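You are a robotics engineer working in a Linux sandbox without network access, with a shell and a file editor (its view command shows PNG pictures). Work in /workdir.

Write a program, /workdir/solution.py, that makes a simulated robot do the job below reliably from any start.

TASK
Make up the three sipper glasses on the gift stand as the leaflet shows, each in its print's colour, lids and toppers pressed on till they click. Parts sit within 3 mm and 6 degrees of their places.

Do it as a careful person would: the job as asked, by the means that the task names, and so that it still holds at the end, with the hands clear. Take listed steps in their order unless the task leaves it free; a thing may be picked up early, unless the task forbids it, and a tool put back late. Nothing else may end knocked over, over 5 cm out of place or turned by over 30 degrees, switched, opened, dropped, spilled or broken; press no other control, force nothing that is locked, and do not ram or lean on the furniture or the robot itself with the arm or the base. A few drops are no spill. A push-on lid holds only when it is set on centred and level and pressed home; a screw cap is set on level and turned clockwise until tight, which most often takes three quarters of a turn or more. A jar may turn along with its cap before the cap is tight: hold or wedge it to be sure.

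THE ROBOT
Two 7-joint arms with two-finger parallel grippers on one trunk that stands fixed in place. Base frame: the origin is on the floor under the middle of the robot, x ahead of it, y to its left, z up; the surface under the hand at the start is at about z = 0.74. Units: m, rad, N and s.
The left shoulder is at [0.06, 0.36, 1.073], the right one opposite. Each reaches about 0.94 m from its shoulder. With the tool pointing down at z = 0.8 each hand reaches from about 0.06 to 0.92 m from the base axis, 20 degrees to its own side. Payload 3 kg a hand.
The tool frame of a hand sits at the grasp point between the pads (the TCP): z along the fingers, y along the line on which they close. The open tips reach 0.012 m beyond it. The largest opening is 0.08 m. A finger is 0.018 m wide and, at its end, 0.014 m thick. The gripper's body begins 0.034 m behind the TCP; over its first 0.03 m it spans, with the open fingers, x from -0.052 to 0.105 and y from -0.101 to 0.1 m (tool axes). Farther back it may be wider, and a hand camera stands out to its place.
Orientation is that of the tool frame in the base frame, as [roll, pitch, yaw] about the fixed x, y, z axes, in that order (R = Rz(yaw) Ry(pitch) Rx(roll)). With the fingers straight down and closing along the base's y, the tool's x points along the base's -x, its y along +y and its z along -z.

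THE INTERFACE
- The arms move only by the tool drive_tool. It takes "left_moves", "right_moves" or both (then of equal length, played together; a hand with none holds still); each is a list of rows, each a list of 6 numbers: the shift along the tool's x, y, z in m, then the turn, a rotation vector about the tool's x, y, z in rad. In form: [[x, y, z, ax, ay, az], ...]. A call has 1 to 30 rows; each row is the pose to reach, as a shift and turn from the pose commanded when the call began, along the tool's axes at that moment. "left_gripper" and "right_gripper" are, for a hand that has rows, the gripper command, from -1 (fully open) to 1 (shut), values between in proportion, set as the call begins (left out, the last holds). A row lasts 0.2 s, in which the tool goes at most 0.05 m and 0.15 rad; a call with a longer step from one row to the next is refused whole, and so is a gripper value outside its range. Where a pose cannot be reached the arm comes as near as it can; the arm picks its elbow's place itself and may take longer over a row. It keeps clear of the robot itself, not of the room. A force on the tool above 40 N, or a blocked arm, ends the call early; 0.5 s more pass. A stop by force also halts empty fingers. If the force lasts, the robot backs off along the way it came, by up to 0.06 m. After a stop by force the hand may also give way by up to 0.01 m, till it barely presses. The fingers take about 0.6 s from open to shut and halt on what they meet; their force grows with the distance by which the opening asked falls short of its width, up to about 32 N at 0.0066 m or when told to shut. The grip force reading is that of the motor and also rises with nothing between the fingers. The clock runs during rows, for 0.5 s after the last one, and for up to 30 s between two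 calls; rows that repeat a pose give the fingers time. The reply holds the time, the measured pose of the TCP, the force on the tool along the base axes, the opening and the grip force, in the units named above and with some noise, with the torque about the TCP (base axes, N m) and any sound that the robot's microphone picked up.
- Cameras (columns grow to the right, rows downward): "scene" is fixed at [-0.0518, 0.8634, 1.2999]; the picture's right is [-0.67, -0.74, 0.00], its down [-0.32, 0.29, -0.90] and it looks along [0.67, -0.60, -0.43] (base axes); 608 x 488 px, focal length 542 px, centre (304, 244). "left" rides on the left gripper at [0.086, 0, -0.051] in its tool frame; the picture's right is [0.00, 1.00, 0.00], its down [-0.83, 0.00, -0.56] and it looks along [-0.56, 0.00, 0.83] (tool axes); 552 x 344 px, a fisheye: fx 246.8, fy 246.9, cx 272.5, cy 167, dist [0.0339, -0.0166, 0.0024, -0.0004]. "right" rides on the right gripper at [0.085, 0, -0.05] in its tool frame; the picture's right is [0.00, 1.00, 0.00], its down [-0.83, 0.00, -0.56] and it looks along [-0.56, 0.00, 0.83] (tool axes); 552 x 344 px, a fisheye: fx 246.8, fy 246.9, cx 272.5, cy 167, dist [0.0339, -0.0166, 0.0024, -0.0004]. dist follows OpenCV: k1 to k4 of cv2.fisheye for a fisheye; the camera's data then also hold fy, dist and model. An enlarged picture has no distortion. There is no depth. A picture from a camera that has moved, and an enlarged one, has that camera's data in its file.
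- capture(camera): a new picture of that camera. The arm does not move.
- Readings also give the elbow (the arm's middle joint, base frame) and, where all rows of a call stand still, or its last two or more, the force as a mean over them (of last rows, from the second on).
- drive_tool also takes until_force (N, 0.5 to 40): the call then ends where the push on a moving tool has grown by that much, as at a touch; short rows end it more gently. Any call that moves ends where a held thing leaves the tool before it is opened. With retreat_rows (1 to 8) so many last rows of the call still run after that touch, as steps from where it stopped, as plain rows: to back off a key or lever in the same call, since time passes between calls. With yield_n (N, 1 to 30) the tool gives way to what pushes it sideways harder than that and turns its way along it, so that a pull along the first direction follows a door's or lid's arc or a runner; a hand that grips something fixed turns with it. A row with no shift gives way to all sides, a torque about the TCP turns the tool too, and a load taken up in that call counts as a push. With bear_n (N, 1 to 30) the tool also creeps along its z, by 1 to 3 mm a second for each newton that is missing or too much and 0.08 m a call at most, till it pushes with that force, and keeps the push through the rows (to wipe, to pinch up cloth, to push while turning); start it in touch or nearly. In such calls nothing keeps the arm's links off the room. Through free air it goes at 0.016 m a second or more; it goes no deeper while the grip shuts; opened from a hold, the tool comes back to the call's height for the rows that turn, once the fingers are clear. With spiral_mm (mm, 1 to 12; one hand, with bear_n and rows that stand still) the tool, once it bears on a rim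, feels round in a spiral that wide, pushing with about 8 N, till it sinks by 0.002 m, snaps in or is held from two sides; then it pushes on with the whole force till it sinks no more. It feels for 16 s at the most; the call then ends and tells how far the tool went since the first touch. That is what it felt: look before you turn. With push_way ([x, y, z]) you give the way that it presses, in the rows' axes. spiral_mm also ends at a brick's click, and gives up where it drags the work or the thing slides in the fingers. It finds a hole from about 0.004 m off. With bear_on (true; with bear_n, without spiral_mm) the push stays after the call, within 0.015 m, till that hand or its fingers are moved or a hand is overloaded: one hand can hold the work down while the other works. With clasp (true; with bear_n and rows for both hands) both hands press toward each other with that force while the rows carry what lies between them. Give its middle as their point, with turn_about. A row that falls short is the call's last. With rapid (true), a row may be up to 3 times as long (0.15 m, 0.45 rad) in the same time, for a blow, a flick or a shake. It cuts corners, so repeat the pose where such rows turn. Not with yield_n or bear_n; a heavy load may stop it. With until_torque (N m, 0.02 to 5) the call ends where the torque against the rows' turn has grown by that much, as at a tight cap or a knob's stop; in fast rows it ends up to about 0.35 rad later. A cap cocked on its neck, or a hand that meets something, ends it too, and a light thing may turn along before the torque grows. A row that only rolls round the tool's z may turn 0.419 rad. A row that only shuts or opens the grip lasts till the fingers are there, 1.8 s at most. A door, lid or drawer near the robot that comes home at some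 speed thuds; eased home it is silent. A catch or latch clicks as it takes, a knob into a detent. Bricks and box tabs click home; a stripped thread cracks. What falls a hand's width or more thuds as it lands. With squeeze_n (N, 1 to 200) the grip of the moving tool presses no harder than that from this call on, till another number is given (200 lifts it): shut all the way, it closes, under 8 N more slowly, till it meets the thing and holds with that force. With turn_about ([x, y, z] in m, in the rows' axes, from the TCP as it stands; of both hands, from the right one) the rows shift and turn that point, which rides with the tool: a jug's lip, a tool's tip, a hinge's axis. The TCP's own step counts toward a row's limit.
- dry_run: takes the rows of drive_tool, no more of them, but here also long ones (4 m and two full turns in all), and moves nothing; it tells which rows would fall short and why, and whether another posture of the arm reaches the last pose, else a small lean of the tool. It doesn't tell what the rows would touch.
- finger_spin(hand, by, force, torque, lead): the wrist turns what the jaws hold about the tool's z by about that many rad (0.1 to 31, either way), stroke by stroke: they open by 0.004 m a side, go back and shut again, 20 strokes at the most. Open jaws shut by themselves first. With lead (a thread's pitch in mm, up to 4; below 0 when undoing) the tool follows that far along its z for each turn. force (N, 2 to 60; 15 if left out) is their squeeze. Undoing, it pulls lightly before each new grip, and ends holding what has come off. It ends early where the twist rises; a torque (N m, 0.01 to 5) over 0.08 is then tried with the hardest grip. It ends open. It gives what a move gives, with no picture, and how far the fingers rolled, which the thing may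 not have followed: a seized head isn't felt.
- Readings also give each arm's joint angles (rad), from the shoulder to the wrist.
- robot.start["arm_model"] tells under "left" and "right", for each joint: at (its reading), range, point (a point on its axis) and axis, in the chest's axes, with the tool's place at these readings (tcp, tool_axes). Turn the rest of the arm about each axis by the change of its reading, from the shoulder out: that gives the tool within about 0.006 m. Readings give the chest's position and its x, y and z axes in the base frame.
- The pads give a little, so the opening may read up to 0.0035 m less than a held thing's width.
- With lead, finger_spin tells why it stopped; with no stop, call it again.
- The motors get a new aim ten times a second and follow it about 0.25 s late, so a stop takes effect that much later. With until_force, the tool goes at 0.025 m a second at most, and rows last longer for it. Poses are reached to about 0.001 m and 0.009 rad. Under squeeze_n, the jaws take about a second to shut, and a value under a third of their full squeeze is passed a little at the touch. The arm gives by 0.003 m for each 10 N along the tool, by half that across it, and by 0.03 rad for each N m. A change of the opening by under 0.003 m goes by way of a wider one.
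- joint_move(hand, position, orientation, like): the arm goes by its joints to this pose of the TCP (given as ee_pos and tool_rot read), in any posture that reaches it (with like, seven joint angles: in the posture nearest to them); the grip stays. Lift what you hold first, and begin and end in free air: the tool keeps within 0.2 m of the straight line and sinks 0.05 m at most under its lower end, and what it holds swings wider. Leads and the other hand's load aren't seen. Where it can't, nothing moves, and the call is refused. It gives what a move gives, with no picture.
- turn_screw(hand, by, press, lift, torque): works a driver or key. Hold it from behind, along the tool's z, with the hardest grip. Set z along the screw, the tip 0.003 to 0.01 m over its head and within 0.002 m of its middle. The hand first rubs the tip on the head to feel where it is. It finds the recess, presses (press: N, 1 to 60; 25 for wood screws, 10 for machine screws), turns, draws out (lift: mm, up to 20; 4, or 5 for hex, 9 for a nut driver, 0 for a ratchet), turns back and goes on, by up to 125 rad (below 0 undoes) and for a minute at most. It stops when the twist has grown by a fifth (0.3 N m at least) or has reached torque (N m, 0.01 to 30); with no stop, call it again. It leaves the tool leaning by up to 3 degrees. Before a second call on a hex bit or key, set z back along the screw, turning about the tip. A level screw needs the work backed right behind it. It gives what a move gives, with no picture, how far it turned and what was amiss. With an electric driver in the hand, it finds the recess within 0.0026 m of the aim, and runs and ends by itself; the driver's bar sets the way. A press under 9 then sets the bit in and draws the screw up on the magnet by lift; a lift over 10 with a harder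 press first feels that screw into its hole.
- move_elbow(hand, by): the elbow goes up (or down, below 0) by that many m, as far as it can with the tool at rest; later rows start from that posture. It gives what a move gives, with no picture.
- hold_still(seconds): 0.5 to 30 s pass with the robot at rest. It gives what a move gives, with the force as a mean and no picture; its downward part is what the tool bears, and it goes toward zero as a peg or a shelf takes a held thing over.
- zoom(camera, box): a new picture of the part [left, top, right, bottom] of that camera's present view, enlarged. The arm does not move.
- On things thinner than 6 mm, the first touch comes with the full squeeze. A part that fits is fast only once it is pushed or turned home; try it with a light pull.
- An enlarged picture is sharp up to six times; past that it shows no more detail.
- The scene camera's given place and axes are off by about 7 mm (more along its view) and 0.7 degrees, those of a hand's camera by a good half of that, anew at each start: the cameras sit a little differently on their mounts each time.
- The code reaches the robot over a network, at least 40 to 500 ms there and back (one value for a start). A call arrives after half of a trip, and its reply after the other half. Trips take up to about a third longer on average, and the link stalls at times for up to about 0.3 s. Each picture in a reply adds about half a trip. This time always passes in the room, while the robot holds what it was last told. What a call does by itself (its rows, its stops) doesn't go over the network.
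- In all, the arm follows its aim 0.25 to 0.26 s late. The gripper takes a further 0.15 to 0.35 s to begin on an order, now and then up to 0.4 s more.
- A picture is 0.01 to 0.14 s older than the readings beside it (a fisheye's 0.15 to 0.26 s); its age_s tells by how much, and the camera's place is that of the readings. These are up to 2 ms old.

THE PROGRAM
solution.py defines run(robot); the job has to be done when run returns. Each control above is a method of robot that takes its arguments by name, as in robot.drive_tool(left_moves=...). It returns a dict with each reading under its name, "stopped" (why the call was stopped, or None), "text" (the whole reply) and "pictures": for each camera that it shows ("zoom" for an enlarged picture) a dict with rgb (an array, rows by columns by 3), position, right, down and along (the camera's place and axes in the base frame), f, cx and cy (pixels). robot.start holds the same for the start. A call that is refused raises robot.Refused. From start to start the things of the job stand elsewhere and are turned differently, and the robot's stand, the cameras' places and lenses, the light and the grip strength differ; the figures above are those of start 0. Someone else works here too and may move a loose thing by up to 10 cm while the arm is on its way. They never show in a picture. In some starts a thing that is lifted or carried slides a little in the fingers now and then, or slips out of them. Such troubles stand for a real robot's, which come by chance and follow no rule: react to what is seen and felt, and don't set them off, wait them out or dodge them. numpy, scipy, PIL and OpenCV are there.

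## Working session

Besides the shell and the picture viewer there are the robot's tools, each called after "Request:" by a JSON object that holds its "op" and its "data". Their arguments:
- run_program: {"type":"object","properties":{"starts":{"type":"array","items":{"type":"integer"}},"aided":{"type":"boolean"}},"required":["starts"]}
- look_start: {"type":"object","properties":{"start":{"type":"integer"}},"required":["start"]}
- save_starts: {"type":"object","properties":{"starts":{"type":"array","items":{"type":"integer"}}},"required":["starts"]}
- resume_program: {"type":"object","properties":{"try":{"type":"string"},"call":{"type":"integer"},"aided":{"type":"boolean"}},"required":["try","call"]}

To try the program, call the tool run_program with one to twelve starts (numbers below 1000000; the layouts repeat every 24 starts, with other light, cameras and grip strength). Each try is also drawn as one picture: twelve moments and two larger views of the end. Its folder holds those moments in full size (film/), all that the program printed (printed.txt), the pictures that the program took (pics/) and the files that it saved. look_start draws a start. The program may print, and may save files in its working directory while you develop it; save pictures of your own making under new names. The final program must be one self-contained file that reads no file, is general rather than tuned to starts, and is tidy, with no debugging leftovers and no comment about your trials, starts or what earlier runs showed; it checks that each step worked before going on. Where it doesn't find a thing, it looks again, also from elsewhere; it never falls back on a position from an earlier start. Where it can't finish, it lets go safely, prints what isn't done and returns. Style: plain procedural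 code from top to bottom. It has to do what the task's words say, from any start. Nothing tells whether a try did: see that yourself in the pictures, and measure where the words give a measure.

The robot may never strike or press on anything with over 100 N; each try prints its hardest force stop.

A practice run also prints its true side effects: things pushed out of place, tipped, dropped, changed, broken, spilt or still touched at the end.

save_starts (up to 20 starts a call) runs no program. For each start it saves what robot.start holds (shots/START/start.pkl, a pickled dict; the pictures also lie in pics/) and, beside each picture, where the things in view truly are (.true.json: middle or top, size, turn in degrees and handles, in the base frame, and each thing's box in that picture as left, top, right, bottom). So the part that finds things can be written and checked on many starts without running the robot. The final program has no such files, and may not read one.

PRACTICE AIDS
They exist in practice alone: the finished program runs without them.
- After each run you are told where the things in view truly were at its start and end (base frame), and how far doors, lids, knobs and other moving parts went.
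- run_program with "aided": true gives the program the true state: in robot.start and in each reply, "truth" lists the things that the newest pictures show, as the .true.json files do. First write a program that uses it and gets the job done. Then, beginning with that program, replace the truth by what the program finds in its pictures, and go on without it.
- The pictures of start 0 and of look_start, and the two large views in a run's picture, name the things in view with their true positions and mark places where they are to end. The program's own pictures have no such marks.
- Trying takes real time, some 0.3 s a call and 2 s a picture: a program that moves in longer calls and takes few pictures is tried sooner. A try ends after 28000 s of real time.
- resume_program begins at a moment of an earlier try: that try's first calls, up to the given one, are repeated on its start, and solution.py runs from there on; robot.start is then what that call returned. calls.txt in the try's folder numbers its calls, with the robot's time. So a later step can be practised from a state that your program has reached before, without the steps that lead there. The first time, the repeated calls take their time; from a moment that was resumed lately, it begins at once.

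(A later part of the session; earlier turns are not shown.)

Request:
{"op": "run_program", "data": {"starts": [5,7,8,11,0,10], "aided": true}}

```text
start 5: the program ran to its end; ended at 1260 s after 821 calls; force stops 0; side effects: none; picture: runs/021_start5/film.png
truly, at the start (base frame, m): gift stand middle [0.4, 0.213, 0.749], turned 83.0 degrees; purple glass boot middle [0.565, 0.618, 0.758], turned 3.0 degrees; sipper glass middle [0.703, 0.494, 0.765], turned 95.0 degrees; purple straw middle [0.586, -0.175, 0.815], turned 0.0 degrees; pink glass boot middle [0.513, 0.122, 0.751], turned -74.0 degrees; sipper glass middle [0.428, 0.588, 0.792], turned -157.0 degrees; pink straw middle [0.406, -0.175, 0.815], turned 0.0 degrees; yellow glass boot middle [0.571, 0.298, 0.751], turned 95.0 degrees; sipper glass middle [0.693, 0.582, 0.783], turned -33.0 degrees; yellow straw middle [0.496, -0.175, 0.815], turned 0.0 degrees; purple sipper lid middle [0.624, 0.026, 0.754], turned -97.0 degrees; purple straw topper middle [0.645, -0.059, 0.749], turned -2.0 degrees; pink sipper lid middle [0.629, 0.123, 0.749], turned -92.0 degrees; pink straw topper middle [0.332, 0.005, 0.749], turned 90.0 degrees; yellow sipper lid middle [0.473, -0.334, 0.749], turned -9.0 degrees; yellow straw topper middle [0.645, -0.119, 0.753], turned -92.0 degrees
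truly, at the end (base frame, m): gift stand middle [0.4, 0.213, 0.749], turned 83.0 degrees; purple glass boot middle [0.39, 0.13, 0.763], turned 0.0 degrees; sipper glass middle [0.39, 0.129, 0.798], turned 47.0 degrees; purple straw middle [0.39, 0.13, 0.826], turned 36.0 degrees; pink glass boot middle [0.399, 0.213, 0.763], turned -66.0 degrees; sipper glass middle [0.399, 0.213, 0.798], turned 122.0 degrees; pink straw middle [0.399, 0.214, 0.826], turned 37.0 degrees; yellow glass boot middle [0.409, 0.294, 0.763], turned 103.0 degrees; sipper glass middle [0.41, 0.294, 0.798], turned -100.0 degrees; yellow straw middle [0.41, 0.294, 0.826], turned 38.0 degrees; purple sipper lid middle [0.39, 0.129, 0.843], turned -86.0 degrees; purple straw topper middle [0.39, 0.13, 0.891], turned 83.0 degrees; pink sipper lid middle [0.399, 0.213, 0.843], turned -98.0 degrees; pink straw topper middle [0.399, 0.213, 0.891], turned -157.0 degrees; yellow sipper lid middle [0.41, 0.294, 0.843], turned 43.0 degrees; yellow straw topper middle [0.409, 0.295, 0.891], turned 144.0 degrees

start 7: the program ran to its end; ended at 1247 s after 789 calls; force stops 0; side effects: none; picture: runs/021_start7/film.png
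truly, at the start (base frame, m): gift stand middle [0.817, 0.185, 0.749], turned -98.0 degrees; purple glass boot middle [0.904, 0.541, 0.751], turned 0.0 degrees; sipper glass middle [0.578, 0.608, 0.783], turned 174.0 degrees; purple straw middle [0.786, -0.175, 0.815], turned 0.0 degrees; pink glass boot middle [0.566, 0.249, 0.751], turned -7.0 degrees; sipper glass middle [0.617, 0.472, 0.792], turned -117.0 degrees; pink straw middle [0.606, -0.175, 0.815], turned 0.0 degrees; yellow glass boot middle [0.601, 0.349, 0.757], turned -77.0 degrees; sipper glass middle [0.702, 0.3, 0.765], turned 4.0 degrees; yellow straw middle [0.696, -0.175, 0.815], turned 0.0 degrees; purple sipper lid middle [0.55, -0.028, 0.755], turned -49.0 degrees; purple straw topper middle [0.612, -0.119, 0.758], turned -88.0 degrees; pink sipper lid middle [0.669, 0.005, 0.758], turned 122.0 degrees; pink straw topper middle [0.825, -0.062, 0.758], turned -147.0 degrees; yellow sipper lid middle [0.587, 0.077, 0.749], turned -174.0 degrees; yellow straw topper middle [0.68, -0.331, 0.749], turned 127.0 degrees
truly, at the end (base frame, m): gift stand middle [0.817, 0.185, 0.749], turned -98.0 degrees; purple glass boot middle [0.829, 0.265, 0.763], turned 36.0 degrees; sipper glass middle [0.829, 0.265, 0.798], turned 167.0 degrees; purple straw middle [0.86, 0.225, 0.756], turned -95.0 degrees; pink glass boot middle [0.817, 0.186, 0.763], turned -16.0 degrees; sipper glass middle [0.818, 0.186, 0.798], turned -170.0 degrees; pink straw middle [0.606, -0.175, 0.815], turned 0.0 degrees; yellow glass boot middle [0.805, 0.105, 0.763], turned -58.0 degrees; sipper glass middle [0.805, 0.105, 0.798], turned 93.0 degrees; yellow straw middle [0.696, -0.175, 0.815], turned 0.0 degrees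; purple sipper lid middle [0.829, 0.265, 0.843], turned -74.0 degrees; purple straw topper middle [0.612, -0.119, 0.758], turned -88.0 degrees; pink sipper lid middle [0.818, 0.186, 0.843], turned 92.0 degrees; pink straw topper middle [0.825, -0.062, 0.758], turned -147.0 degrees; yellow sipper lid middle [0.805, 0.105, 0.843], turned -167.0 degrees; yellow straw topper middle [0.68, -0.331, 0.749], turned 127.0 degrees
Not done: the purple straw is not in its place.
Not done: the pink straw is not in its place.
Not done: the yellow straw is not in its place.
Not done: the purple topper is not in its place.
Not done: the pink topper is not in its place.
Not done: the yellow topper is not in its place.

start 8: the program ran to its end; ended at 2485 s after 1889 calls; force stops 0; side effects: none; picture: runs/021_start8/film.png
truly, at the start (base frame, m): gift stand middle [0.723, 0.165, 0.749], turned -63.0 degrees; purple glass boot middle [0.94, 0.415, 0.751], turned 149.0 degrees; sipper glass middle [0.67, 0.34, 0.783], turned -91.0 degrees; purple straw middle [0.786, -0.175, 0.815], turned 0.0 degrees; pink glass boot middle [0.77, 0.562, 0.758], turned 164.0 degrees; sipper glass middle [0.512, 0.59, 0.783], turned -32.0 degrees; pink straw middle [0.606, -0.175, 0.815], turned 0.0 degrees; yellow glass boot middle [0.747, 0.391, 0.76], turned 111.0 degrees; sipper glass middle [0.584, 0.414, 0.792], turned -156.0 degrees; yellow straw middle [0.696, -0.175, 0.815], turned 0.0 degrees; purple sipper lid middle [0.713, -0.129, 0.758], turned 0.0 degrees; purple straw topper middle [0.586, 0.104, 0.749], turned -113.0 degrees; pink sipper lid middle [0.534, -0.048, 0.749], turned -5.0 degrees; pink straw topper middle [0.863, -0.065, 0.749],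 turned -20.0 degrees; yellow sipper lid middle [0.632, -0.255, 0.749], turned -58.0 degrees; yellow straw topper middle [0.851, 0.052, 0.749], turned -180.0 degrees
truly, at the end (base frame, m): gift stand middle [0.723, 0.165, 0.749], turned -63.0 degrees; purple glass boot middle [0.686, 0.238, 0.763], turned -114.0 degrees; sipper glass middle [0.687, 0.238, 0.798], turned -93.0 degrees; purple straw middle [0.77, 0.451, 0.753], turned 0.0 degrees; pink glass boot middle [0.723, 0.165, 0.763], turned -138.0 degrees; sipper glass middle [0.723, 0.164, 0.798], turned -79.0 degrees; pink straw middle [0.606, -0.175, 0.815], turned 0.0 degrees; yellow glass boot middle [0.761, 0.091, 0.763], turned 19.0 degrees; sipper glass middle [0.761, 0.09, 0.798], turned 172.0 degrees; yellow straw middle [0.696, -0.175, 0.815], turned 0.0 degrees; purple sipper lid middle [0.687, 0.238, 0.843], turned 78.0 degrees; purple straw topper middle [0.586, 0.104, 0.749], turned -113.0 degrees; pink sipper lid middle [0.723, 0.164, 0.843], turned 19.0 degrees; pink straw topper middle [0.863, -0.065, 0.749], turned -20.0 degrees; yellow sipper lid middle [0.761, 0.09, 0.843], turned -60.0 degrees; yellow straw topper middle [0.649, -0.051, 0.758], turned -105.0 degrees
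Not done: the purple straw is not in its place.
Not done: the pink straw is not in its place.
Not done: the yellow straw is not in its place.
Not done: the purple topper is not in its place.
Not done: the pink topper is not in its place.
Not done: the yellow topper is not in its place.

start 11: the program ran to its end; ended at 1071 s after 671 calls; force stops 0; side effects: none; picture: runs/021_start11/film.png
truly, at the start (base frame, m): gift stand middle [0.511, 0.202, 0.749], turned 104.0 degrees; purple glass boot middle [0.379, 0.155, 0.751], turned 76.0 degrees; sipper glass middle [0.63, 0.249, 0.783], turned -81.0 degrees; purple straw middle [0.54, -0.172, 0.815], turned 0.0 degrees; pink glass boot middle [0.622, 0.403, 0.758], turned 149.0 degrees; sipper glass middle [0.374, 0.336, 0.783], turned -28.0 degrees; pink straw middle [0.36, -0.173, 0.815], turned 0.0 degrees; yellow glass boot middle [0.382, 0.068, 0.751], turned 160.0 degrees; sipper glass middle [0.793, 0.478, 0.783], turned -109.0 degrees; yellow straw middle [0.45, -0.172, 0.815], turned 0.0 degrees; purple sipper lid middle [0.388, 0.249, 0.749], turned -178.0 degrees; purple straw topper middle [0.548, -0.074, 0.758], turned 71.0 degrees; pink sipper lid middle [0.443, -0.288, 0.749], turned 173.0 degrees; pink straw topper middle [0.766, -0.111, 0.749], turned 178.0 degrees; yellow sipper lid middle [0.647, 0.142, 0.749], turned 12.0 degrees; yellow straw topper middle [0.644, -0.003, 0.749], turned 108.0 degrees
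truly, at the end (base frame, m): gift stand middle [0.511, 0.202, 0.749], turned 104.0 degrees; purple glass boot middle [0.531, 0.121, 0.763], turned 90.0 degrees; sipper glass middle [0.531, 0.121, 0.798], turned -97.0 degrees; purple straw middle [0.53, 0.121, 0.826], turned 28.0 degrees; pink glass boot middle [0.512, 0.201, 0.763], turned 133.0 degrees; sipper glass middle [0.512, 0.201, 0.798], turned -45.0 degrees; pink straw middle [0.512, 0.201, 0.826], turned 42.0 degrees; yellow glass boot middle [0.491, 0.281, 0.763], turned -141.0 degrees; sipper glass middle [0.491, 0.281, 0.798], turned -140.0 degrees; yellow straw middle [0.491, 0.281, 0.826], turned 43.0 degrees; purple sipper lid middle [0.531, 0.121, 0.843], turned 144.0 degrees; purple straw topper middle [0.53, 0.121, 0.891], turned 103.0 degrees; pink sipper lid middle [0.512, 0.201, 0.843], turned -145.0 degrees; pink straw topper middle [0.512, 0.201, 0.891], turned 163.0 degrees; yellow sipper lid middle [0.491, 0.281, 0.843], turned 37.0 degrees; yellow straw topper middle [0.491, 0.281, 0.891], turned 103.0 degrees

start 0: the program ran to its end; ended at 2042 s after 1162 calls; force stops 0; side effects: none; picture: runs/021_start0/film.png
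truly, at the start (base frame, m): gift stand middle [0.61, 0.184, 0.749], turned -92.0 degrees; purple glass boot middle [0.514, 0.532, 0.76], turned -149.0 degrees; sipper glass middle [0.633, 0.629, 0.783], turned 149.0 degrees; purple straw middle [0.732, -0.156, 0.815], turned 3.0 degrees; pink glass boot middle [0.876, 0.575, 0.751], turned -132.0 degrees; sipper glass middle [0.666, 0.5, 0.792], turned -128.0 degrees; pink straw middle [0.553, -0.165, 0.815], turned 3.0 degrees; yellow glass boot middle [0.463, 0.351, 0.757], turned -117.0 degrees; sipper glass middle [0.743, 0.273, 0.783], turned -153.0 degrees; yellow straw middle [0.642, -0.161, 0.815], turned 3.0 degrees; purple sipper lid middle [0.439, 0.024, 0.749], turned 77.0 degrees; purple straw topper middle [0.559, 0.016, 0.758], turned 54.0 degrees; pink sipper lid middle [0.512, 0.107, 0.749], turned 73.0 degrees; pink straw topper middle [0.497, -0.142, 0.752], turned 45.0 degrees; yellow sipper lid middle [0.693, -0.255, 0.749], turned 171.0 degrees; yellow straw topper middle [0.516, -0.185, 0.758], turned 111.0 degrees
truly, at the end (base frame, m): gift stand middle [0.603, 0.208, 0.749], turned -99.0 degrees; purple glass boot middle [0.615, 0.289, 0.763], turned 172.0 degrees; sipper glass middle [0.614, 0.288, 0.798], turned 140.0 degrees; purple straw middle [0.615, 0.288, 0.826], turned 8.0 degrees; pink glass boot middle [0.494, 0.137, 0.77], turned 49.0 degrees; sipper glass middle [0.527, 0.127, 0.777], turned 36.0 degrees; pink straw middle [0.515, 0.013, 0.776], turned 26.0 degrees; yellow glass boot middle [0.733, 0.098, 0.751], turned 143.0 degrees; sipper glass middle [0.558, 0.068, 0.765], turned 81.0 degrees; yellow straw middle [0.53, 0.072, 0.764], turned -94.0 degrees; purple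 sipper lid middle [0.614, 0.288, 0.843], turned 95.0 degrees; purple straw topper middle [0.615, 0.288, 0.891], turned -39.0 degrees; pink sipper lid middle [0.508, 0.018, 0.771], turned 44.0 degrees; pink straw topper middle [0.651, -0.031, 0.758], turned -45.0 degrees; yellow sipper lid middle [0.514, 0.075, 0.766], turned 81.0 degrees; yellow straw topper middle [0.516, -0.186, 0.758], turned 111.0 degrees
Not done: the pink topper is not in its place.
Not done: the yellow topper is not in its place.

start 10: the program ran to its end; ended at 1544 s after 963 calls; force stops 0; side effects: gs yellow topper on the floor; picture: runs/021_start10/film.png
truly, at the start (base frame, m): gift stand middle [0.599, 0.18, 0.749], turned 117.0 degrees; purple glass boot middle [0.547, 0.381, 0.76], turned 103.0 degrees; sipper glass middle [0.629, 0.463, 0.792], turned 26.0 degrees; purple straw middle [0.797, -0.165, 0.815], turned 4.0 degrees; pink glass boot middle [0.852, 0.409, 0.751], turned 159.0 degrees; sipper glass middle [0.576, 0.579, 0.783], turned 7.0 degrees; pink straw middle [0.618, -0.176, 0.815], turned 4.0 degrees; yellow glass boot middle [0.757, 0.232, 0.751], turned -120.0 degrees; sipper glass middle [0.659, 0.594, 0.783], turned 96.0 degrees; yellow straw middle [0.708, -0.171, 0.815], turned 4.0 degrees; purple sipper lid middle [0.797, 0.1, 0.749], turned 77.0 degrees; purple straw topper middle [0.726, 0.066, 0.749], turned 118.0 degrees; pink sipper lid middle [0.776, -0.273, 0.749], turned 159.0 degrees; pink straw topper middle [0.803, 0.01, 0.758], turned 18.0 degrees; yellow sipper lid middle [0.591, -0.09, 0.758], turned 93.0 degrees; yellow straw topper middle [0.665, -0.312, 0.749], turned 18.0 degrees
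truly, at the end (base frame, m): gift stand middle [0.599, 0.18, 0.749], turned 117.0 degrees; purple glass boot middle [0.636, 0.107, 0.763], turned 66.0 degrees; sipper glass middle [0.636, 0.107, 0.798], turned -7.0 degrees; purple straw middle [0.635, 0.108, 0.826], turned 31.0 degrees; pink glass boot middle [0.599, 0.179, 0.763], turned -129.0 degrees; sipper glass middle [0.6, 0.178, 0.798], turned -64.0 degrees; pink straw middle [0.6, 0.179, 0.826], turned 29.0 degrees; yellow glass boot middle [0.562, 0.252, 0.763], turned -107.0 degrees; sipper glass middle [0.562, 0.251, 0.798], turned 49.0 degrees; yellow straw middle [0.562, 0.251, 0.826], turned 46.0 degrees; purple sipper lid middle [0.636, 0.107, 0.843], turned 61.0 degrees; purple straw topper middle [0.635, 0.107, 0.891], turned 57.0 degrees; pink sipper lid middle [0.6, 0.178, 0.843], turned 176.0 degrees; pink straw topper middle [0.6, 0.179, 0.891], turned -3.0 degrees; yellow sipper lid middle [0.562, 0.251, 0.843], turned 120.0 degrees; yellow straw topper middle [0.635, 0.091, 0.009], turned -72.0 degrees
Not done: the yellow topper is not in its place.
```

```bash
cd /workdir; for s in 0 10 7 8; do echo "== $s"; W=190 ./an 021 $s 45; done
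```

```text
== 0
102 mount left True [ 0. -4.5 -10.7] [ 0.1 -0.06 0.22] n 8 res [0.1 0.7 1.8] pin lid sc65 tilt1.2 err[-0.7 0.7 0.6]/0 [0.52 0.11 0.74]
148 mount right True [ 1.3 -0.5 -11.3] [-0.05 0.23 0.48] n 8 res [0.3 0.8 1.9] pur lid sc71 tilt2.3 err[-0.7 0.5 -0.9]/0 [0.45 0.02 0.74]
312 !! PUSH boot pink False [ 0.7 -0. 6.2] [0.0 -0.9 0.8]
363 !! pick failed boot yellow left -88/13 > -9/0 stand None gap 0.0 off [-0.4 0.2 0.2] held [-0.2 0. 11.1]
408 !! stock [ 0.398 1.088 -0.51 0.682] missing [] s-:60 gpi:92 gpu:82 gye:86 lpu:69 lpi:68 lye:66 bye:63 spu:42 spi:49 sye:43 tpu:52 tpi:36/70 tye:51/8
974 !! grip yel straw sc18 tilt0.7 err[-0.4 1.1 -0.9]/1 shift [0.3 0.8 6.1] turn 0.9 d063
1103 ! elbow drive_tool right [0.3113 -0.4761 1.2478] [-0.7 0.8 0.9 2.4 -2. 0.4 1.9] [0.4935 -0.141 0.7674]
1103 !! leant 24 -6.283]
1103 !! drive: stopped in row 23 right hand: the arm was blocked forearm on something outside; the commanded pose is now the measured one 
1108 !! leant 24 -6.283]
1108 !! drive: stopped in row 2 right hand: the arm was blocked forearm on something outside; the commanded pose is now the measured one 
1110 !! move failed right [ 0.494 -0.141 0.768] [ 0.495 -0.142 0.769] gap 0.037 
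1110 !! pick failed topper pink right 30/-22 > -133/50 straw pink gap 0.037 off [ 2.5 -0.8 6. ] held [ 3.6 0. 17. ]
1110 !! leant 24 -6.283]
1111 !! leant 49 -6.283]
1161 !! stock [ 0.398 1.088 -0.51 0.682] missing [] s-:70 tpi:37/69 tye:51
1268 !! sits False pin topper sc49 tilt1.0 err[-0.5 1. -0.3]/2 off [-0.2 -2.9 2.4]
1299 !! drive: pop
1302 !! grip pin topper sc38 tilt10.8 err[-0.4 1. 0.5]/11 shift [1.4 0.2 0.3] turn 10.9 d082
1302 !! support None shift d083
1302 !! put aside topper pink holds True
1308 !! TRUTH moved gift stand [0.61 0.185 0.749] > [0.603 0.208 0.749] 0
1308 !! grip pin topper sc38 tilt0.4 err[ 2.9 -1.6 -4.7]/84 shift [0. 0. 0.] turn 0.0 d084
1312 !! grip pin topper sc38 tilt0.2 err[ 2.8 -2.2 -5.5]/91 shift [0. 0. 0.] turn 0.0 d085
1316 ! set down topper pink True tilt 0 [ 0.1 -0.3 2.7]
1359 !! stock [ 0.398 1.088 -0.51 0.682] missing [] s-:70 tpi:32/97 tye:50
1450 !! grip pin topper sc13 tilt45.0 err[ 1.9 -1.4 -2. ]/68 shift [ 1.4 0.5 -2.1] turn 23.5 d087
1450 ! set down topper pink False tilt 19 [ 1.9 2.6 39.8]
1450 !! put aside topper pink holds True
1450 ! set down topper pink False tilt 0 [-78.1 2.6 42. ]
1450 ! set down topper pink False tilt 0 [ 21.9 -477.4 42. ]
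1450 ! set down topper pink False tilt 0 [-78.1 262.6 51. ]
1450 ! set down topper pink False tilt 0 [ 1.9 2.6 42. ]
1450 ! set down topper pink False tilt 0 [ -98.1 -477.4 42. ]
1450 ! set down topper pink False tilt 0 [ 81.9 282.6 51. ]
1450 ! set down topper pink False tilt 19 [-78.1 2.6 39.8]
1450 ! set down topper pink False tilt 19 [ 21.9 -477.4 39.8]
1450 ! set down topper pink False tilt 19 [-78.1 262.6 48.8]
1450 ! set down topper pink False tilt 19 [ 1.9 2.6 39.8]
1450 ! set down topper pink False tilt 19 [ -98.1 -477.4 39.8]
1450 ! set down topper pink False tilt 19 [ 81.9 282.6 48.8]
1450 !! drive: pop
1458 !! grip pin topper sc47 tilt93.5 err[-0.4 0.6 -0.2]/95 shift [-0.3 -0.5 -2.8] turn 21.8 d088
1471 ! set down topper pink True tilt 72 [-1.9 1.3 0.4]
1521 !! stock [ 0.398 1.088 -0.51 0.682] missing [] s-:70 tpi:49/59 tye:50
== 10
96 mount left True [-5.9 -0.3 -0.4] [-0.03 0.02 -0.24] n 8 res [0.2 0.6 2.3] pur boot sc51 tilt1.4 err[-0.7 0.3 1.2]/0 [0.55 0.39 0.76]
136 mount right True [ 0.8 -0.9 -2.1] [0.55 0.54 0.17] n 8 res [0.2 0.9 5.5] yel lid sc75 tilt0.7 err[-0.8 1.6 -0.3]/0 [ 0.6 -0.09 0.76]
403 !! drive: stopped in row 8 left hand: the held thing left the tool; the commanded pose is now the measured one 
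405 !! move failed left [0.643 0.188 0.864] [0.605 0.398 0.865] gap 0.0 
405 !! put aside glass pink holds False
485 !! stock [ 0.49 1.18 -0.506 0.682] missing [] s-:60 gye:67 lpu:72 lpi:69 lye:74 spu:56 spi:48 sye:45 tpu:58/179 tpi:53 tye:52 gpi:77
572 !! PUSH glass yellow False [-0.9 -0.8 13.9] [0.4 -0.2 -1.3]
944 ! set down topper purple True tilt 110 [ 1.1 -1.1 -0.4]
947 ! elbow drive_tool right [0.0527 -0.1213 1.2942] [ 1.9 0.8 -1.4 2.2 0.9 0.2 -3.1] [0.6257 -0.0516 1.0797]
969 !! examine right None d071
969 !! no job topper purple
1015 !! stock [ 0.49 1.18 -0.51 0.682] missing [] s-:60 tpu:40/64 tpi:55 tye:51
1086 !! PUSH topper purple False [ 0.7 0.4 10.8] [-0.2 -0.6 1.6]
1093 !! PUSH topper purple False [ 0.6 -0.2 10.5] [-0.1 0.0 1.5]
1100 !! PUSH topper purple False [-0.1 0.1 10.5] [0.6 -0.3 0.4]
1108 !! PUSH topper purple False [-0.1 -0.5 10.5] [-0.5 -0.3 1.9]
1115 !! PUSH topper purple False [ 0.4 0.9 10.8] [-0.7 0.4 1.4]
1122 !! PUSH topper purple False [-0.4 0.4 11. ] [-0.4 -0.7 1.6]
1130 !! PUSH topper purple False [ 0.3 0. 10.5] [0.0 -0.2 0.3]
1137 !! PUSH topper purple False [-0.5 0.8 10.4] [-0.4 0.4 1.5]
1144 !! PUSH topper purple False [ 0.2 0.3 10.4] [0.4 0.1 1.3]
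1144 !! put aside topper purple holds True
1158 ! set down topper purple True tilt 0 [-0.2 -0.8 0.3]
1204 !! stock [ 0.49 1.18 -0.51 0.682] missing [] s-:60 tpu:57 tpi:53 tye:52
1337 !! drive: stopped in row 17 right hand: the held thing left the tool; the commanded pose is now the measured one thud thud
1342 !! move failed right [0.547 0.295 0.942] [0.589 0.066 0.942] gap 0.0 
1342 !! put aside topper yellow holds False
1385 !! stock [ 0.49 1.18 -0.506 0.682] missing [topper yellow] s-:60
1435 !! stock [ 0.49 1.18 -0.502 0.682] missing [topper yellow] s-:60
1484 !! stock [ 0.486 1.176 -0.474 0.682] missing [topper yellow] s-:60
1532 !! stock [ 0.49 1.18 -0.506 0.682] missing [topper yellow] s-:60
1543 ! END 14 pics 199 dry 162 elbow 5 jm 39 MB 543
== 7
95 mount left True [-1.9 -2.3 -3.6] [0.1 0.17 0.37] n 8 res [0.3 0.8 1.2] pin boot sc54 tilt0.6 err[0.1 0.7 0.1]/0 [0.57 0.25 0.75]
136 mount right True [1.1 0.1 0.4] [0.31 0.07 0.24] n 8 res [0.2 0.7 1.6] pin lid sc61 tilt1.1 err[ 0.1 0.9 -0.5]/0 [0.67 0. 0.76]
470 !! pick failed glass yellow left -70/43 > 31/-50 boot yellow gap 0.0609 off [-0.3 -0.7 26.4] held [ 3.4 0. 42.5]
510 !! stock [ 0.49 1.18 -0.51 0.682] missing [] s-:64 gye:67/90 lpu:71/18 lpi:68 lye:69 spu:53 spi:50 sye:46 tpu:58/8 tpi:55 tye:49
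570 !! pick failed glass yellow left 108/-35 > -118/60 boot yellow gap 0.0613 off [ 0.8 0.3 26.3] held [-9.8 0. 40.4]
573 ! elbow drive_tool left [0.1759 0.1331 1.2787] [ 1.4 0.8 -1.4 1.8 0.3 0.9 1.8] [0.7048 0.2721 1.0798]
613 !! stock [ 0.49 1.18 -0.506 0.682] missing [] s-:64 gye:65/90 lpu:69/18 lpi:67 lye:72 spu:52 spi:51 sye:44 tpu:57 tpi:55 tye:51
777 !! drive: stopped in row 8 left hand: the held thing left the tool; the commanded pose is now the measured one 
780 !! move failed left [0.816 0.14 0.873] [0.754 0.085 0.872] gap 0.0001 
780 !! put aside lid pink holds False
816 !! stock [ 0.49 1.18 -0.51 0.682] missing [] s-:64 lpi:69 lye:60 spu:52 spi:48 sye:47 tpu:55 tpi:54 tye:51
968 !! grip pur straw sc30 tilt6.2 err[ 7.1 -2.2 1.5]/0 shift [-6.3 0. 3.3] turn 6.2 d055
976 !! PUSH straw purple False [-0.4 -0.4 91.9] [0.3 0.1 0.7]
985 !! PUSH straw purple False [-0.2 -0. 92. ] [-0.2 0.3 0.7]
991 !! PUSH straw purple False [ 0.9 0.1 91.8] [0.2 -0.7 0.9]
1000 !! PUSH straw purple False [-0.4 0.5 91.8] [-0.6 0.1 0.1]
1007 !! PUSH straw purple False [ 1.6 0.1 91.7] [0.2 -0.3 0.5]
1013 !! PUSH straw purple False [ 0. 1.4 91.3] [-0.1 0.4 1.1]
1013 !! put aside straw purple holds True
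1013 ! set down straw purple False tilt 90 [258.8 136.2 174. ]
1013 ! set down straw purple False tilt 90 [218.8 -43.8 174. ]
1013 ! set down straw purple False tilt 90 [198.8 196.2 174. ]
1013 ! set down straw purple False tilt 90 [ 98.8 -203.8 165. ]
1016 !! drive: thud
1052 !! stock [ 0.49 1.18 -0.51 0.682] missing [straw purple] s-:64 spi:52 sye:46 tpu:57 tpi:55 tye:51
1110 !! stock [ 0.49 1.18 -0.506 0.682] missing [straw purple] s-:64 spi:51 sye:45 tpu:56 tpi:53 tye:50
1168 !! stock [ 0.486 1.176 -0.478 0.678] missing [straw purple] s-:64 spi:60 sye:45 tpu:54 tpi:55 tye:48
1226 !! stock [ 0.49 1.18 -0.506 0.682] missing [straw purple] s-:64 spi:45 sye:46 tpu:53 tpi:54 tye:49
1247 ! END 9 pics 165 dry 171 elbow 6 jm 29 MB 563
== 8
89 mount left True [ 2.6 -1.3 3.5] [-0. 0.15 0.1 ] n 8 res [0.2 1. 1.8] pin lid sc52 tilt2.3 err[0.1 1.4 0.4]/0 [ 0.54 -0.04 0.74]
126 mount right True [-0.9 -0.8 -4. ] [ 0.13 -0.2 -0.51] n 8 res [0.2 0.7 0.9] yel lid sc50 tilt1.8 err[-0.8 1.4 -1.6]/0 [ 0.63 -0.25 0.74]
221 ! set down topper yellow True tilt 0 [-0.2 -0.4 0.7]
258 !! grip pur boot sc61 tilt0.4 err[-0.9 1. 1.1]/1 shift [-5. 1.2 2.2] turn 0.4 d008
379 !! no job straw purple
423 !! stock [ 0.49 1.18 -0.506 0.682] missing [] s-:66 gye:77 gpi:83 gpu:77 lpu:53 lpi:60 lye:62 spu:52 spi:39 sye:37 tpu:51 tpi:50 tye:53
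450 !! no job straw purple
491 !! stock [ 0.49 1.18 -0.506 0.682] missing [] s-:66 gye:77 gpi:83 gpu:77 lpu:56 lpi:61 lye:66 spu:54 spi:42 sye:42 tpu:55 tpi:52 tye:56
519 !! no job straw purple
561 !! stock [ 0.49 1.18 -0.506 0.682] missing [] s-:66 gye:77 gpi:83 gpu:77 lpu:55 lpi:58 lye:63 spu:52 spi:38 sye:42 tpu:54 tpi:51 tye:54
589 !! no job straw purple
630 !! stock [ 0.49 1.18 -0.506 0.682] missing [] s-:66 gye:77 gpi:83 gpu:77 lpu:55 lpi:59 lye:66 spu:52 spi:40 sye:39 tpu:54 tpi:52 tye:56
659 !! no job straw purple
700 !! stock [ 0.49 1.18 -0.506 0.682] missing [] s-:66 gye:77 gpi:83 gpu:77 lpu:54 lpi:58 lye:63 spu:50 spi:39 sye:37 tpu:54 tpi:50 tye:54
731 !! no job straw purple
773 !! stock [ 0.49 1.18 -0.506 0.682] missing [] s-:66 gye:77 gpi:83 gpu:77 lpu:55 lpi:58 lye:61 spu:55 spi:40 sye:37 tpu:52 tpi:51 tye:55
805 !! no job straw purple
847 !! stock [ 0.49 1.18 -0.506 0.682] missing [] s-:66 gye:77 gpi:83 gpu:77 lpu:55 lpi:60 lye:66 spu:53 spi:41 sye:38 tpu:53 tpi:51 tye:55
876 !! no job straw purple
917 !! stock [ 0.49 1.18 -0.506 0.682] missing [] s-:66 gye:77 gpi:83 gpu:77 lpu:56 lpi:60 lye:64 spu:53 spi:43 sye:40 tpu:54 tpi:52 tye:56
1076 !! PUSH glass yellow False [ 0.8 -0.6 14.3] [-0.6 -0.1 0.6]
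1095 !! no job straw purple
1140 !! stock [ 0.49 1.18 -0.506 0.682] missing [] s-:66 lpu:50 lpi:59 lye:50 spu:50 spi:34 sye:36 tpu:53 tpi:51 tye:45
1170 !! no job straw purple
1211 !! stock [ 0.49 1.18 -0.506 0.682] missing [] s-:66 lpu:57 lpi:59 lye:66 spu:54 spi:42 sye:40 tpu:52 tpi:52 tye:57
1240 !! no job straw purple
1280 !! stock [ 0.49 1.18 -0.506 0.682] missing [] s-:66 lpu:57 lpi:59 lye:64 spu:54 spi:44 sye:40 tpu:55 tpi:52 tye:55
1308 !! no job straw purple
1349 !! stock [ 0.49 1.18 -0.506 0.682] missing [] s-:66 lpu:57 lpi:59 lye:65 spu:53 spi:44 sye:38 tpu:54 tpi:51 tye:56
1377 !! no job straw purple
1417 !! stock [ 0.49 1.18 -0.506 0.682] missing [] s-:66 lpu:56 lpi:58 lye:66 spu:53 spi:40 sye:40 tpu:55 tpi:52 tye:56
1446 !! no job straw purple
1487 !! stock [ 0.49 1.18 -0.506 0.682] missing [] s-:66 lpu:49 lpi:53 lye:56 spu:55 spi:35 sye:38 tpu:53 tpi:52 tye:46
1516 !! no job straw purple
1557 !! stock [ 0.49 1.18 -0.506 0.682] missing [] s-:66 lpu:56 lpi:60 lye:65 spu:53 spi:41 sye:43 tpu:54 tpi:52 tye:56
1584 !! no job straw purple
1625 !! stock [ 0.49 1.18 -0.506 0.682] missing [] s-:66 lpu:56 lpi:59 lye:65 spu:53 spi:40 sye:40 tpu:53 tpi:51 tye:55
1805 !! examine right None d054
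1805 !! no job straw purple
1847 !! stock [ 0.49 1.18 -0.506 0.682] missing [] s-:66 spu:54 spi:43 sye:44 tpu:53 tpi:52 tye:56
1902 !! grip pur straw sc27 tilt4.9 err[0.8 3. 0.1]/0 shift [-2. 0.4 -0.3] turn 5.0 d058
1904 !! grip pur straw sc27 tilt1.7 err[ 4.6 6.3 -0.8]/5 shift [-4.6 -0. 3. ] turn 1.7 d060
1909 !! PUSH straw purple False [-1.5 -1.1 91.9] [0.3 -0.9 1.7]
1915 !! PUSH straw purple False [-0.5 -0.1 91.5] [0.4 0.8 -0.2]
1922 !! PUSH straw purple False [-0.7 -1.1 91.2] [0.3 0.2 0.6]
```

```bash
cd /workdir && tail -n 45 runs/021_start0/log.txt | grep -v 'set down topper pink False' | cut -c1-200; W=190 ./an 021 8 100 | tail -n 28
```

```text
2261 1590   picked ('topper', 'pink') right -80/22 > 25/-40 ('straw', 'pink') gap 0.0255 off [0.6 0.2 0.4] held [ 0.3  0.  12.3]
2272 1596 !! grip pin topper sc36 tilt4.5 err[-0.4  0.1 -0.8]/3 shift [1.8 0.6 1.9] turn 4.7 d091
2272 1596 !! support None shift  d092
2272 1596 !! put aside ('topper', 'pink') holds True
2272 1596 !  set down ('topper', 'pink') False tilt 0 [-13.4 217.1 163.2]
2272 1596 !  set down ('topper', 'pink') False tilt 0 [  86.6 -262.9  163.2]
2272 1596 !  set down ('topper', 'pink') False tilt 0 [-13.4 477.1 172.2]
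2272 1596 !  set down ('topper', 'pink') False tilt 0 [ 66.6 217.1 163.2]
2272 1596 !  set down ('topper', 'pink') False tilt 0 [   6.6 -282.9  163.2]
2272 1596 !  set down ('topper', 'pink') False tilt 0 [146.6 497.1 172.2]
2284 1604 !! grip pin topper sc35 tilt19.6 err[ 1.9  2.4 -1.5]/19 shift [-2.5 -0.   2.5] turn 0.5 d093
2294 1609 !! grip pin topper sc34 tilt9.7 err[-2.5 -1.9  1.5]/19 shift [ 3.4  0.4 -5.7] turn 10.4 d094
2300 1614 !  set down ('topper', 'pink') True tilt 19 [-4.2 -4.3  1.6]
2389 1665 !! stock [ 0.398  1.088 -0.51   0.682] missing [] s-:70 tpi:57 tye:50
2389 1665 PICK ('topper', 'pink') 
2430 1706   examine left pin topper sc66 tilt0.2 err[-0.3  0.6  1.1]/0 moved 2.1 d095
2443 1719   picked ('topper', 'pink') left -40/0 > -23/0 ('straw', 'pink') gap 0.0258 off [-0.4 -0.9 -0.1] held [0.7 0.  4.9]
2450 1722   grip pin topper sc44 tilt0.5 err[0.1 0.8 0.7]/0 shift [ 0.2  0.8 -0.3] turn 0.4 d096
2450 1722 !! support None shift  d097
2450 1722 !! put aside ('topper', 'pink') holds True
2460 1728   grip pin topper sc50 tilt0.2 err[-0.2  1.2  0.9]/1 shift [ 0.2 -0.4 -0.3] turn 0.2 d098
2467 1732   grip pin topper sc50 tilt0.5 err[-0.8  1.4  1.1]/1 shift [ 0.  -0.1  0.1] turn 0.2 d099
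2471 1736 !  set down ('topper', 'pink') True tilt 0 [ 0.3 -0.8  1. ]
2555 1781 !! stock [ 0.398  1.088 -0.51   0.682] missing [] s-:70 tpi:56 tye:50/8
2555 1781 PICK ('topper', 'pink') 
2593 1823   examine left pin topper sc65 tilt0.2 err[-0.1  1.3  1.3]/0 moved 1.8 d100
2604 1835   picked ('topper', 'pink') left 3/0 > 36/0 ('straw', 'pink') gap 0.0258 off [ 0.1 -0.2  0.4] held [0.2 0.  5.4]
2611 1838   grip pin topper sc44 tilt0.9 err[-0.5  0.6  0.6]/1 shift [-0.6  0.9 -0.5] turn 0.7 d101
2611 1838 !! support None shift  d102
2611 1838 !! put aside ('topper', 'pink') holds True
2620 1845   grip pin topper sc53 tilt0.5 err[-0.3  1.3  1.1]/1 shift [ 0.8 -0.2 -0.3] turn 0.3 d103
2626 1848   grip pin topper sc55 tilt0.3 err[-0.6  1.6  1.2]/1 shift [ 0.2 -0.1  0. ] turn 0.1 d104
2630 1852 !  set down ('topper', 'pink') True tilt 0 [-0.1  0.1  1.4]
2710 1895 !! stock [ 0.398  1.088 -0.51   0.682] missing [] s-:70 tpi:57 tye:50
2710 1895 PICK ('topper', 'pink') 
2745 1939   examine left pin topper sc66 tilt0.2 err[-0.3  0.8  1.5]/0 moved 2.3 d105
2756 1952   picked ('topper', 'pink') left -11/0 > -83/0 ('straw', 'pink') gap 0.0258 off [-0.3  0.3 -0.2] held [-0.5  0.   4.8]
2765 1957   grip pin topper sc38 tilt0.3 err[-0.7  0.4  0.8]/1 shift [ 0.1 -0.2 -0.2] turn 0.4 d106
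2765 1957 !! support None shift  d107
2765 1957 !! put aside ('topper', 'pink') holds True
2776 1963   grip pin topper sc54 tilt0.8 err[-0.   1.   1.2]/0 shift [ 0.1  0.8 -0.7] turn 0.6 d108
2782 1966   grip pin topper sc54 tilt0.2 err[-1.1  1.2  1. ]/1 shift [ 0.5 -0.2  0.3] turn 0.2 d109
2786 1970 !  set down ('topper', 'pink') True tilt 0 [-0.2  0.3  1.2]
2864 2014 !! stock [ 0.398  1.088 -0.51   0.682] missing [] s-:70 tpi:57 tye:50
2883 2041 !  END 13 pics 220 dry 297 elbow 8 jm 39 MB 497
1928 !! PUSH straw purple False [ 0.9 0.2 91.4] [0.4 1.1 0.6]
1935 !! PUSH straw purple False [ 0.4 0.9 91.1] [-0.8 0.2 0.9]
1941 !! PUSH straw purple False [-0.9 -0.9 91.3] [-0.3 0.0 0.6]
1948 !! PUSH straw purple False [-1. -0.6 91.1] [0.2 0.0 0.7]
1954 !! PUSH straw purple False [ 0.9 0.8 90.7] [-0.2 -0.3 0.5]
1954 !! put aside straw purple holds True
1954 ! set down straw purple False tilt 90 [ -82.4 -209.5 162.7]
1954 ! set down straw purple False tilt 90 [ -2.4 -229.5 162.7]
1955 !! drive: thud thud
1999 !! stock [ 0.49 1.18 -0.506 0.682] missing [] s-:66 spu:41/84 spi:41 sye:42 tpu:54 tpi:53 tye:54
2037 !! examine left None d076
2037 !! no job straw purple
2073 !! stock [ 0.49 1.18 -0.506 0.682] missing [] s-:66 spu:42/84 spi:41 sye:41 tpu:54 tpi:52 tye:55
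2133 !! support None shift d081
2133 !! put aside straw purple holds True
2148 ! set down straw purple True tilt 90 [-1.1 -0.1 2.5]
2186 !! stock [ 0.49 1.18 -0.506 0.682] missing [] s-:66 spu:46/90 spi:45 sye:40 tpu:54 tpi:52 tye:56
2250 ! set down straw purple True tilt 90 [-0.4 -0.4 -1.3]
2273 !! examine left None d087
2273 !! no job straw purple
2310 !! stock [ 0.49 1.18 -0.506 0.682] missing [] s-:66 spu:32/90 spi:44 sye:44 tpu:53 tpi:52 tye:57
2350 !! examine left None d088
2350 !! no job straw purple
2387 !! stock [ 0.49 1.18 -0.506 0.682] missing [] s-:66 spu:36/90 spi:43 sye:42 tpu:53 tpi:52 tye:56
2423 !! examine left None d089
2423 !! no job straw purple
2460 !! stock [ 0.49 1.18 -0.506 0.682] missing [] s-:66 spu:40/90 spi:42 sye:44 tpu:52 tpi:51 tye:53
2485 ! END 9 pics 344 dry 782 elbow 3 jm 65 MB 493
```

View /workdir/runs/021_start0/film.png

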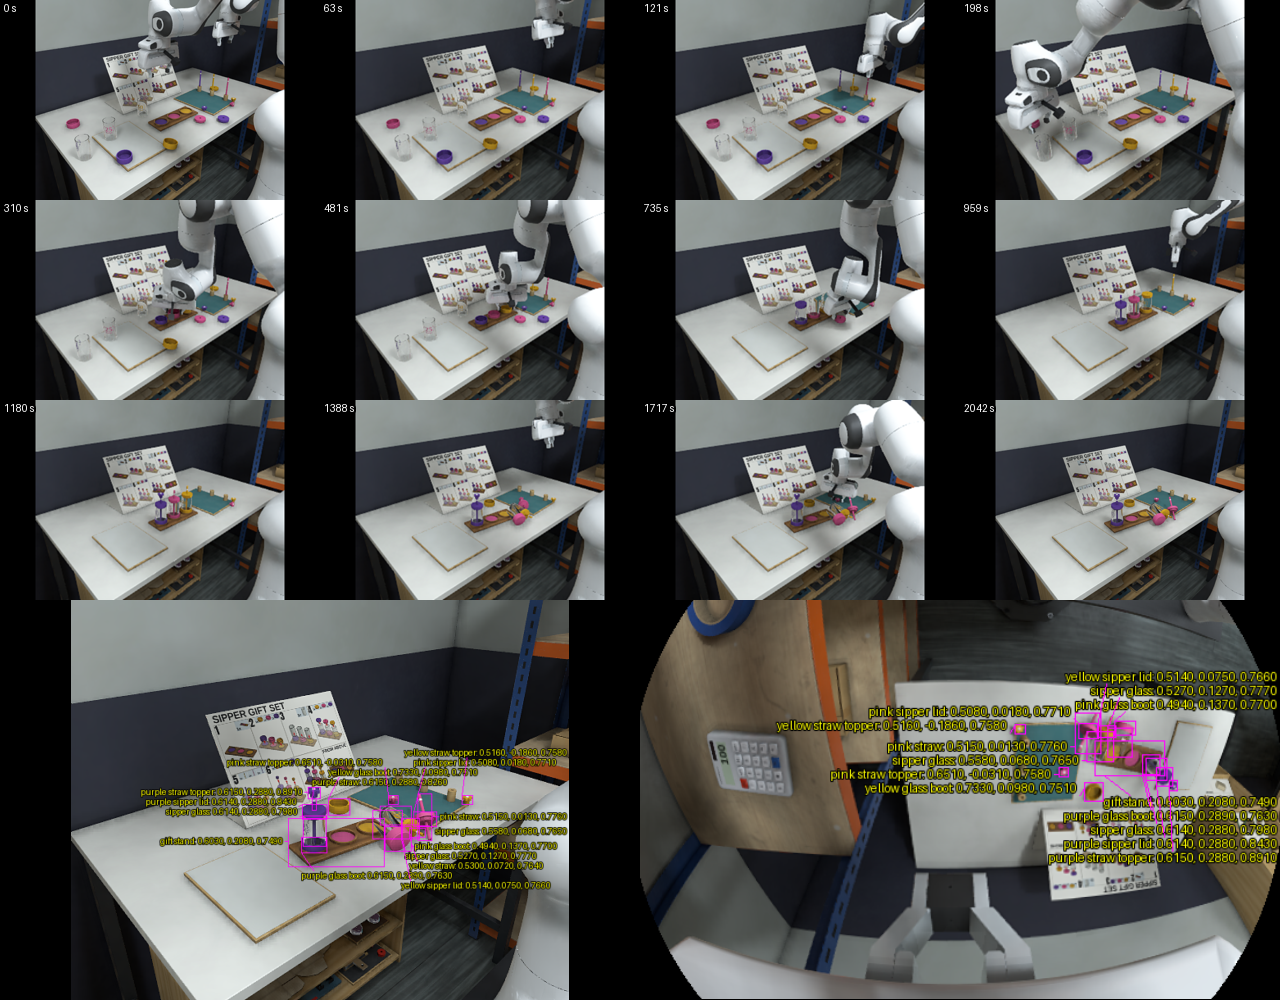

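```bash
cd /workdir && awk '$2>=1040 && $2<=1320' runs/021_start0/log.txt | cut -c1-220; grep -n -E '^ *[0-9]+ ' runs/021_start0/calls.txt | head -3; awk '{print}' runs/021_start0/calls.txt | grep -E ' (12[4-9][0-9]|130[0-9])(\.[0-9]+)? ?s' | cut -c1-200 | head -60
```

```text
1337 1041   grip pur topper sc42 tilt0.5 err[-1.2  1.4  1.3]/1 shift [ 0.4 -0.1 -0.2] turn 0.4 d070
1337 1041   support pur straw sc52 tilt1.2 err[-1.   0.6  0.8]/0 shift [-0.1  0.2  0.4] d071
1352 1049   PUSH ('topper', 'purple') True [ 0.  -0.5  1. ] snap [-0.4, 0.2, 0.3]
1362 1054   sits True pur topper sc63 tilt0.2 err[-1.   0.9  1.6]/0 off [-1.3  0.6  1.4]
1362 1054 PICK ('topper', 'pink') 
1416 1083   examine right pin topper sc38 tilt68.8 err[-1.2  1.2 -0.6]/70 moved 0.5 d072
1444 1103 !  elbow drive_tool right [0.3113, -0.4761, 1.2478] [-0.7  0.8  0.9  2.4 -2.   0.4  1.9] [0.4935, -0.141, 0.7674]
1444 1103 !! leant 24, -6.283]
1444 1103 !! drive: stopped in row 23 (right hand): the arm was blocked (forearm on something outside); the commanded pose is now the measured one 
1445 1108 !! leant 24, -6.283]
1445 1108 !! drive: stopped in row 2 (right hand): the arm was blocked (forearm on something outside); the commanded pose is now the measured one 
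1445 1110 !! move failed right [ 0.494 -0.141  0.768] [ 0.495 -0.142  0.769] gap 0.037 
1445 1110 !! pick failed ('topper', 'pink') right 30/-22 > -133/50 ('straw', 'pink') gap 0.037 off [ 2.5 -0.8  6. ] held [ 3.6  0.  17. ]
1447 1110 !! leant 24, -6.283]
1449 1111 !! leant 49, -6.283]
1533 1161 !! stock [ 0.398  1.088 -0.51   0.682] missing [] s-:70 tpi:37/69 tye:51
1533 1161 PICK ('topper', 'pink') 
1613 1203   examine right pin topper sc35 tilt70.7 err[-0.4  1.4  0.5]/70 moved 1.5 d073
1650 1230   picked ('topper', 'pink') right 14/-24 > -163/50 ('straw', 'pink') gap 0.0256 off [ 1.5 -0.2  0.1] held [ 1.9  0.  14.8]
1670 1238   grip pin topper sc47 tilt2.1 err[-0.2  0.6 -0.7]/7 shift [ 0.5 -0.8  0.3] turn 2.0 d074
1670 1238   support pin straw sc66 tilt0.3 err[-0.8  1.4 -1.1]/0 shift [ 0.1  0.5 -3. ] d075
1687 1245   grip pin topper sc47 tilt2.2 err[-1.4  1.5 -1.9]/5 shift [ 0.6 -1.2  0.7] turn 1.9 d076
1687 1245   support pin straw sc67 tilt0.5 err[-0.7  1.4 -1.9]/0 shift [ 0.   0.  -0.8] d077
1694 1248   grip pin topper sc48 tilt1.1 err[-1.2  0.9 -2.1]/3 shift [-0.5 -0.4  0.7] turn 1.0 d078
1694 1248   support pin straw sc67 tilt0.6 err[-0.7  1.4 -2.2]/0 shift [ 0.  -0.  -0.2] d079
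1708 1256   PUSH ('topper', 'pink') True [-0.4 -0.5  0.5] snap [0.4, -0.7, 2.5]
1730 1268   examine right pin topper sc49 tilt1.0 err[-0.5  1.  -0.3]/2 moved 3.8 d080
1730 1268 !! sits False pin topper sc49 tilt1.0 err[-0.5  1.  -0.3]/2 off [-0.2 -2.9  2.4]
1730 1268 PICK ('topper', 'pink') 
1756 1286   examine left pin topper sc60 tilt1.9 err[-0.1  0.7  1. ]/2 moved 1.4 d081
1771 1299   picked ('topper', 'pink') left -14/1 > -14/0 ('straw', 'pink') gap 0.0259 off [ 0.2 -0.2 -0. ] held [0.3 0.  5.2]
1776 1299 !! drive:  pop
1786 1302 !! grip pin topper sc38 tilt10.8 err[-0.4  1.   0.5]/11 shift [1.4 0.2 0.3] turn 10.9 d082
1786 1302 !! support None shift  d083
1786 1302 !! put aside ('topper', 'pink') holds True
1811 1308 !! TRUTH moved gift stand [0.61, 0.185, 0.749] > [0.603, 0.208, 0.749] 0
1811 1308 !! grip pin topper sc38 tilt0.4 err[ 2.9 -1.6 -4.7]/84 shift [0. 0. 0.] turn 0.0 d084
1822 1312 !! grip pin topper sc38 tilt0.2 err[ 2.8 -2.2 -5.5]/91 shift [0. 0. 0.] turn 0.0 d085
1829 1316 !  set down ('topper', 'pink') True tilt 0 [ 0.1 -0.3  2.7]
1:1 1.4 s drive_tool
2:2 3.8 s joint_move
3:3 5.6 s drive_tool
757 1243.7 s drive_tool
758 1245.1 s drive_tool
759 1245.5 s zoom
760 1246.5 s dry_run
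761 1248.2 s drive_tool
762 1248.5 s zoom
763 1250.5 s drive_tool
764 1251.7 s drive_tool
765 1253.0 s drive_tool
766 1256.3 s drive_tool
767 1257.9 s drive_tool
768 1259.4 s drive_tool
769 1260.9 s drive_tool
770 1261.2 s zoom
771 1262.0 s dry_run
772 1264.3 s drive_tool
773 1264.7 s zoom
774 1265.2 s dry_run
775 1266.8 s drive_tool
776 1268.3 s drive_tool
777 1268.6 s zoom
778 1272.1 s drive_tool
779 1276.0 s joint_move
780 1281.4 s drive_tool
781 1283.0 s drive_tool
782 1283.5 s zoom
783 1285.4 s drive_tool
784 1286.9 s drive_tool
785 1287.2 s zoom
786 1290.5 s drive_tool
787 1292.1 s drive_tool
788 1293.6 s drive_tool
789 1297.8 s drive_tool
790 1299.5 s drive_tool
791 1301.4 s drive_tool
792 1302.9 s drive_tool
793 1303.3 s zoom
794 1306.7 s drive_tool
795 1308.7 s drive_tool
796 1309.0 s zoom
```

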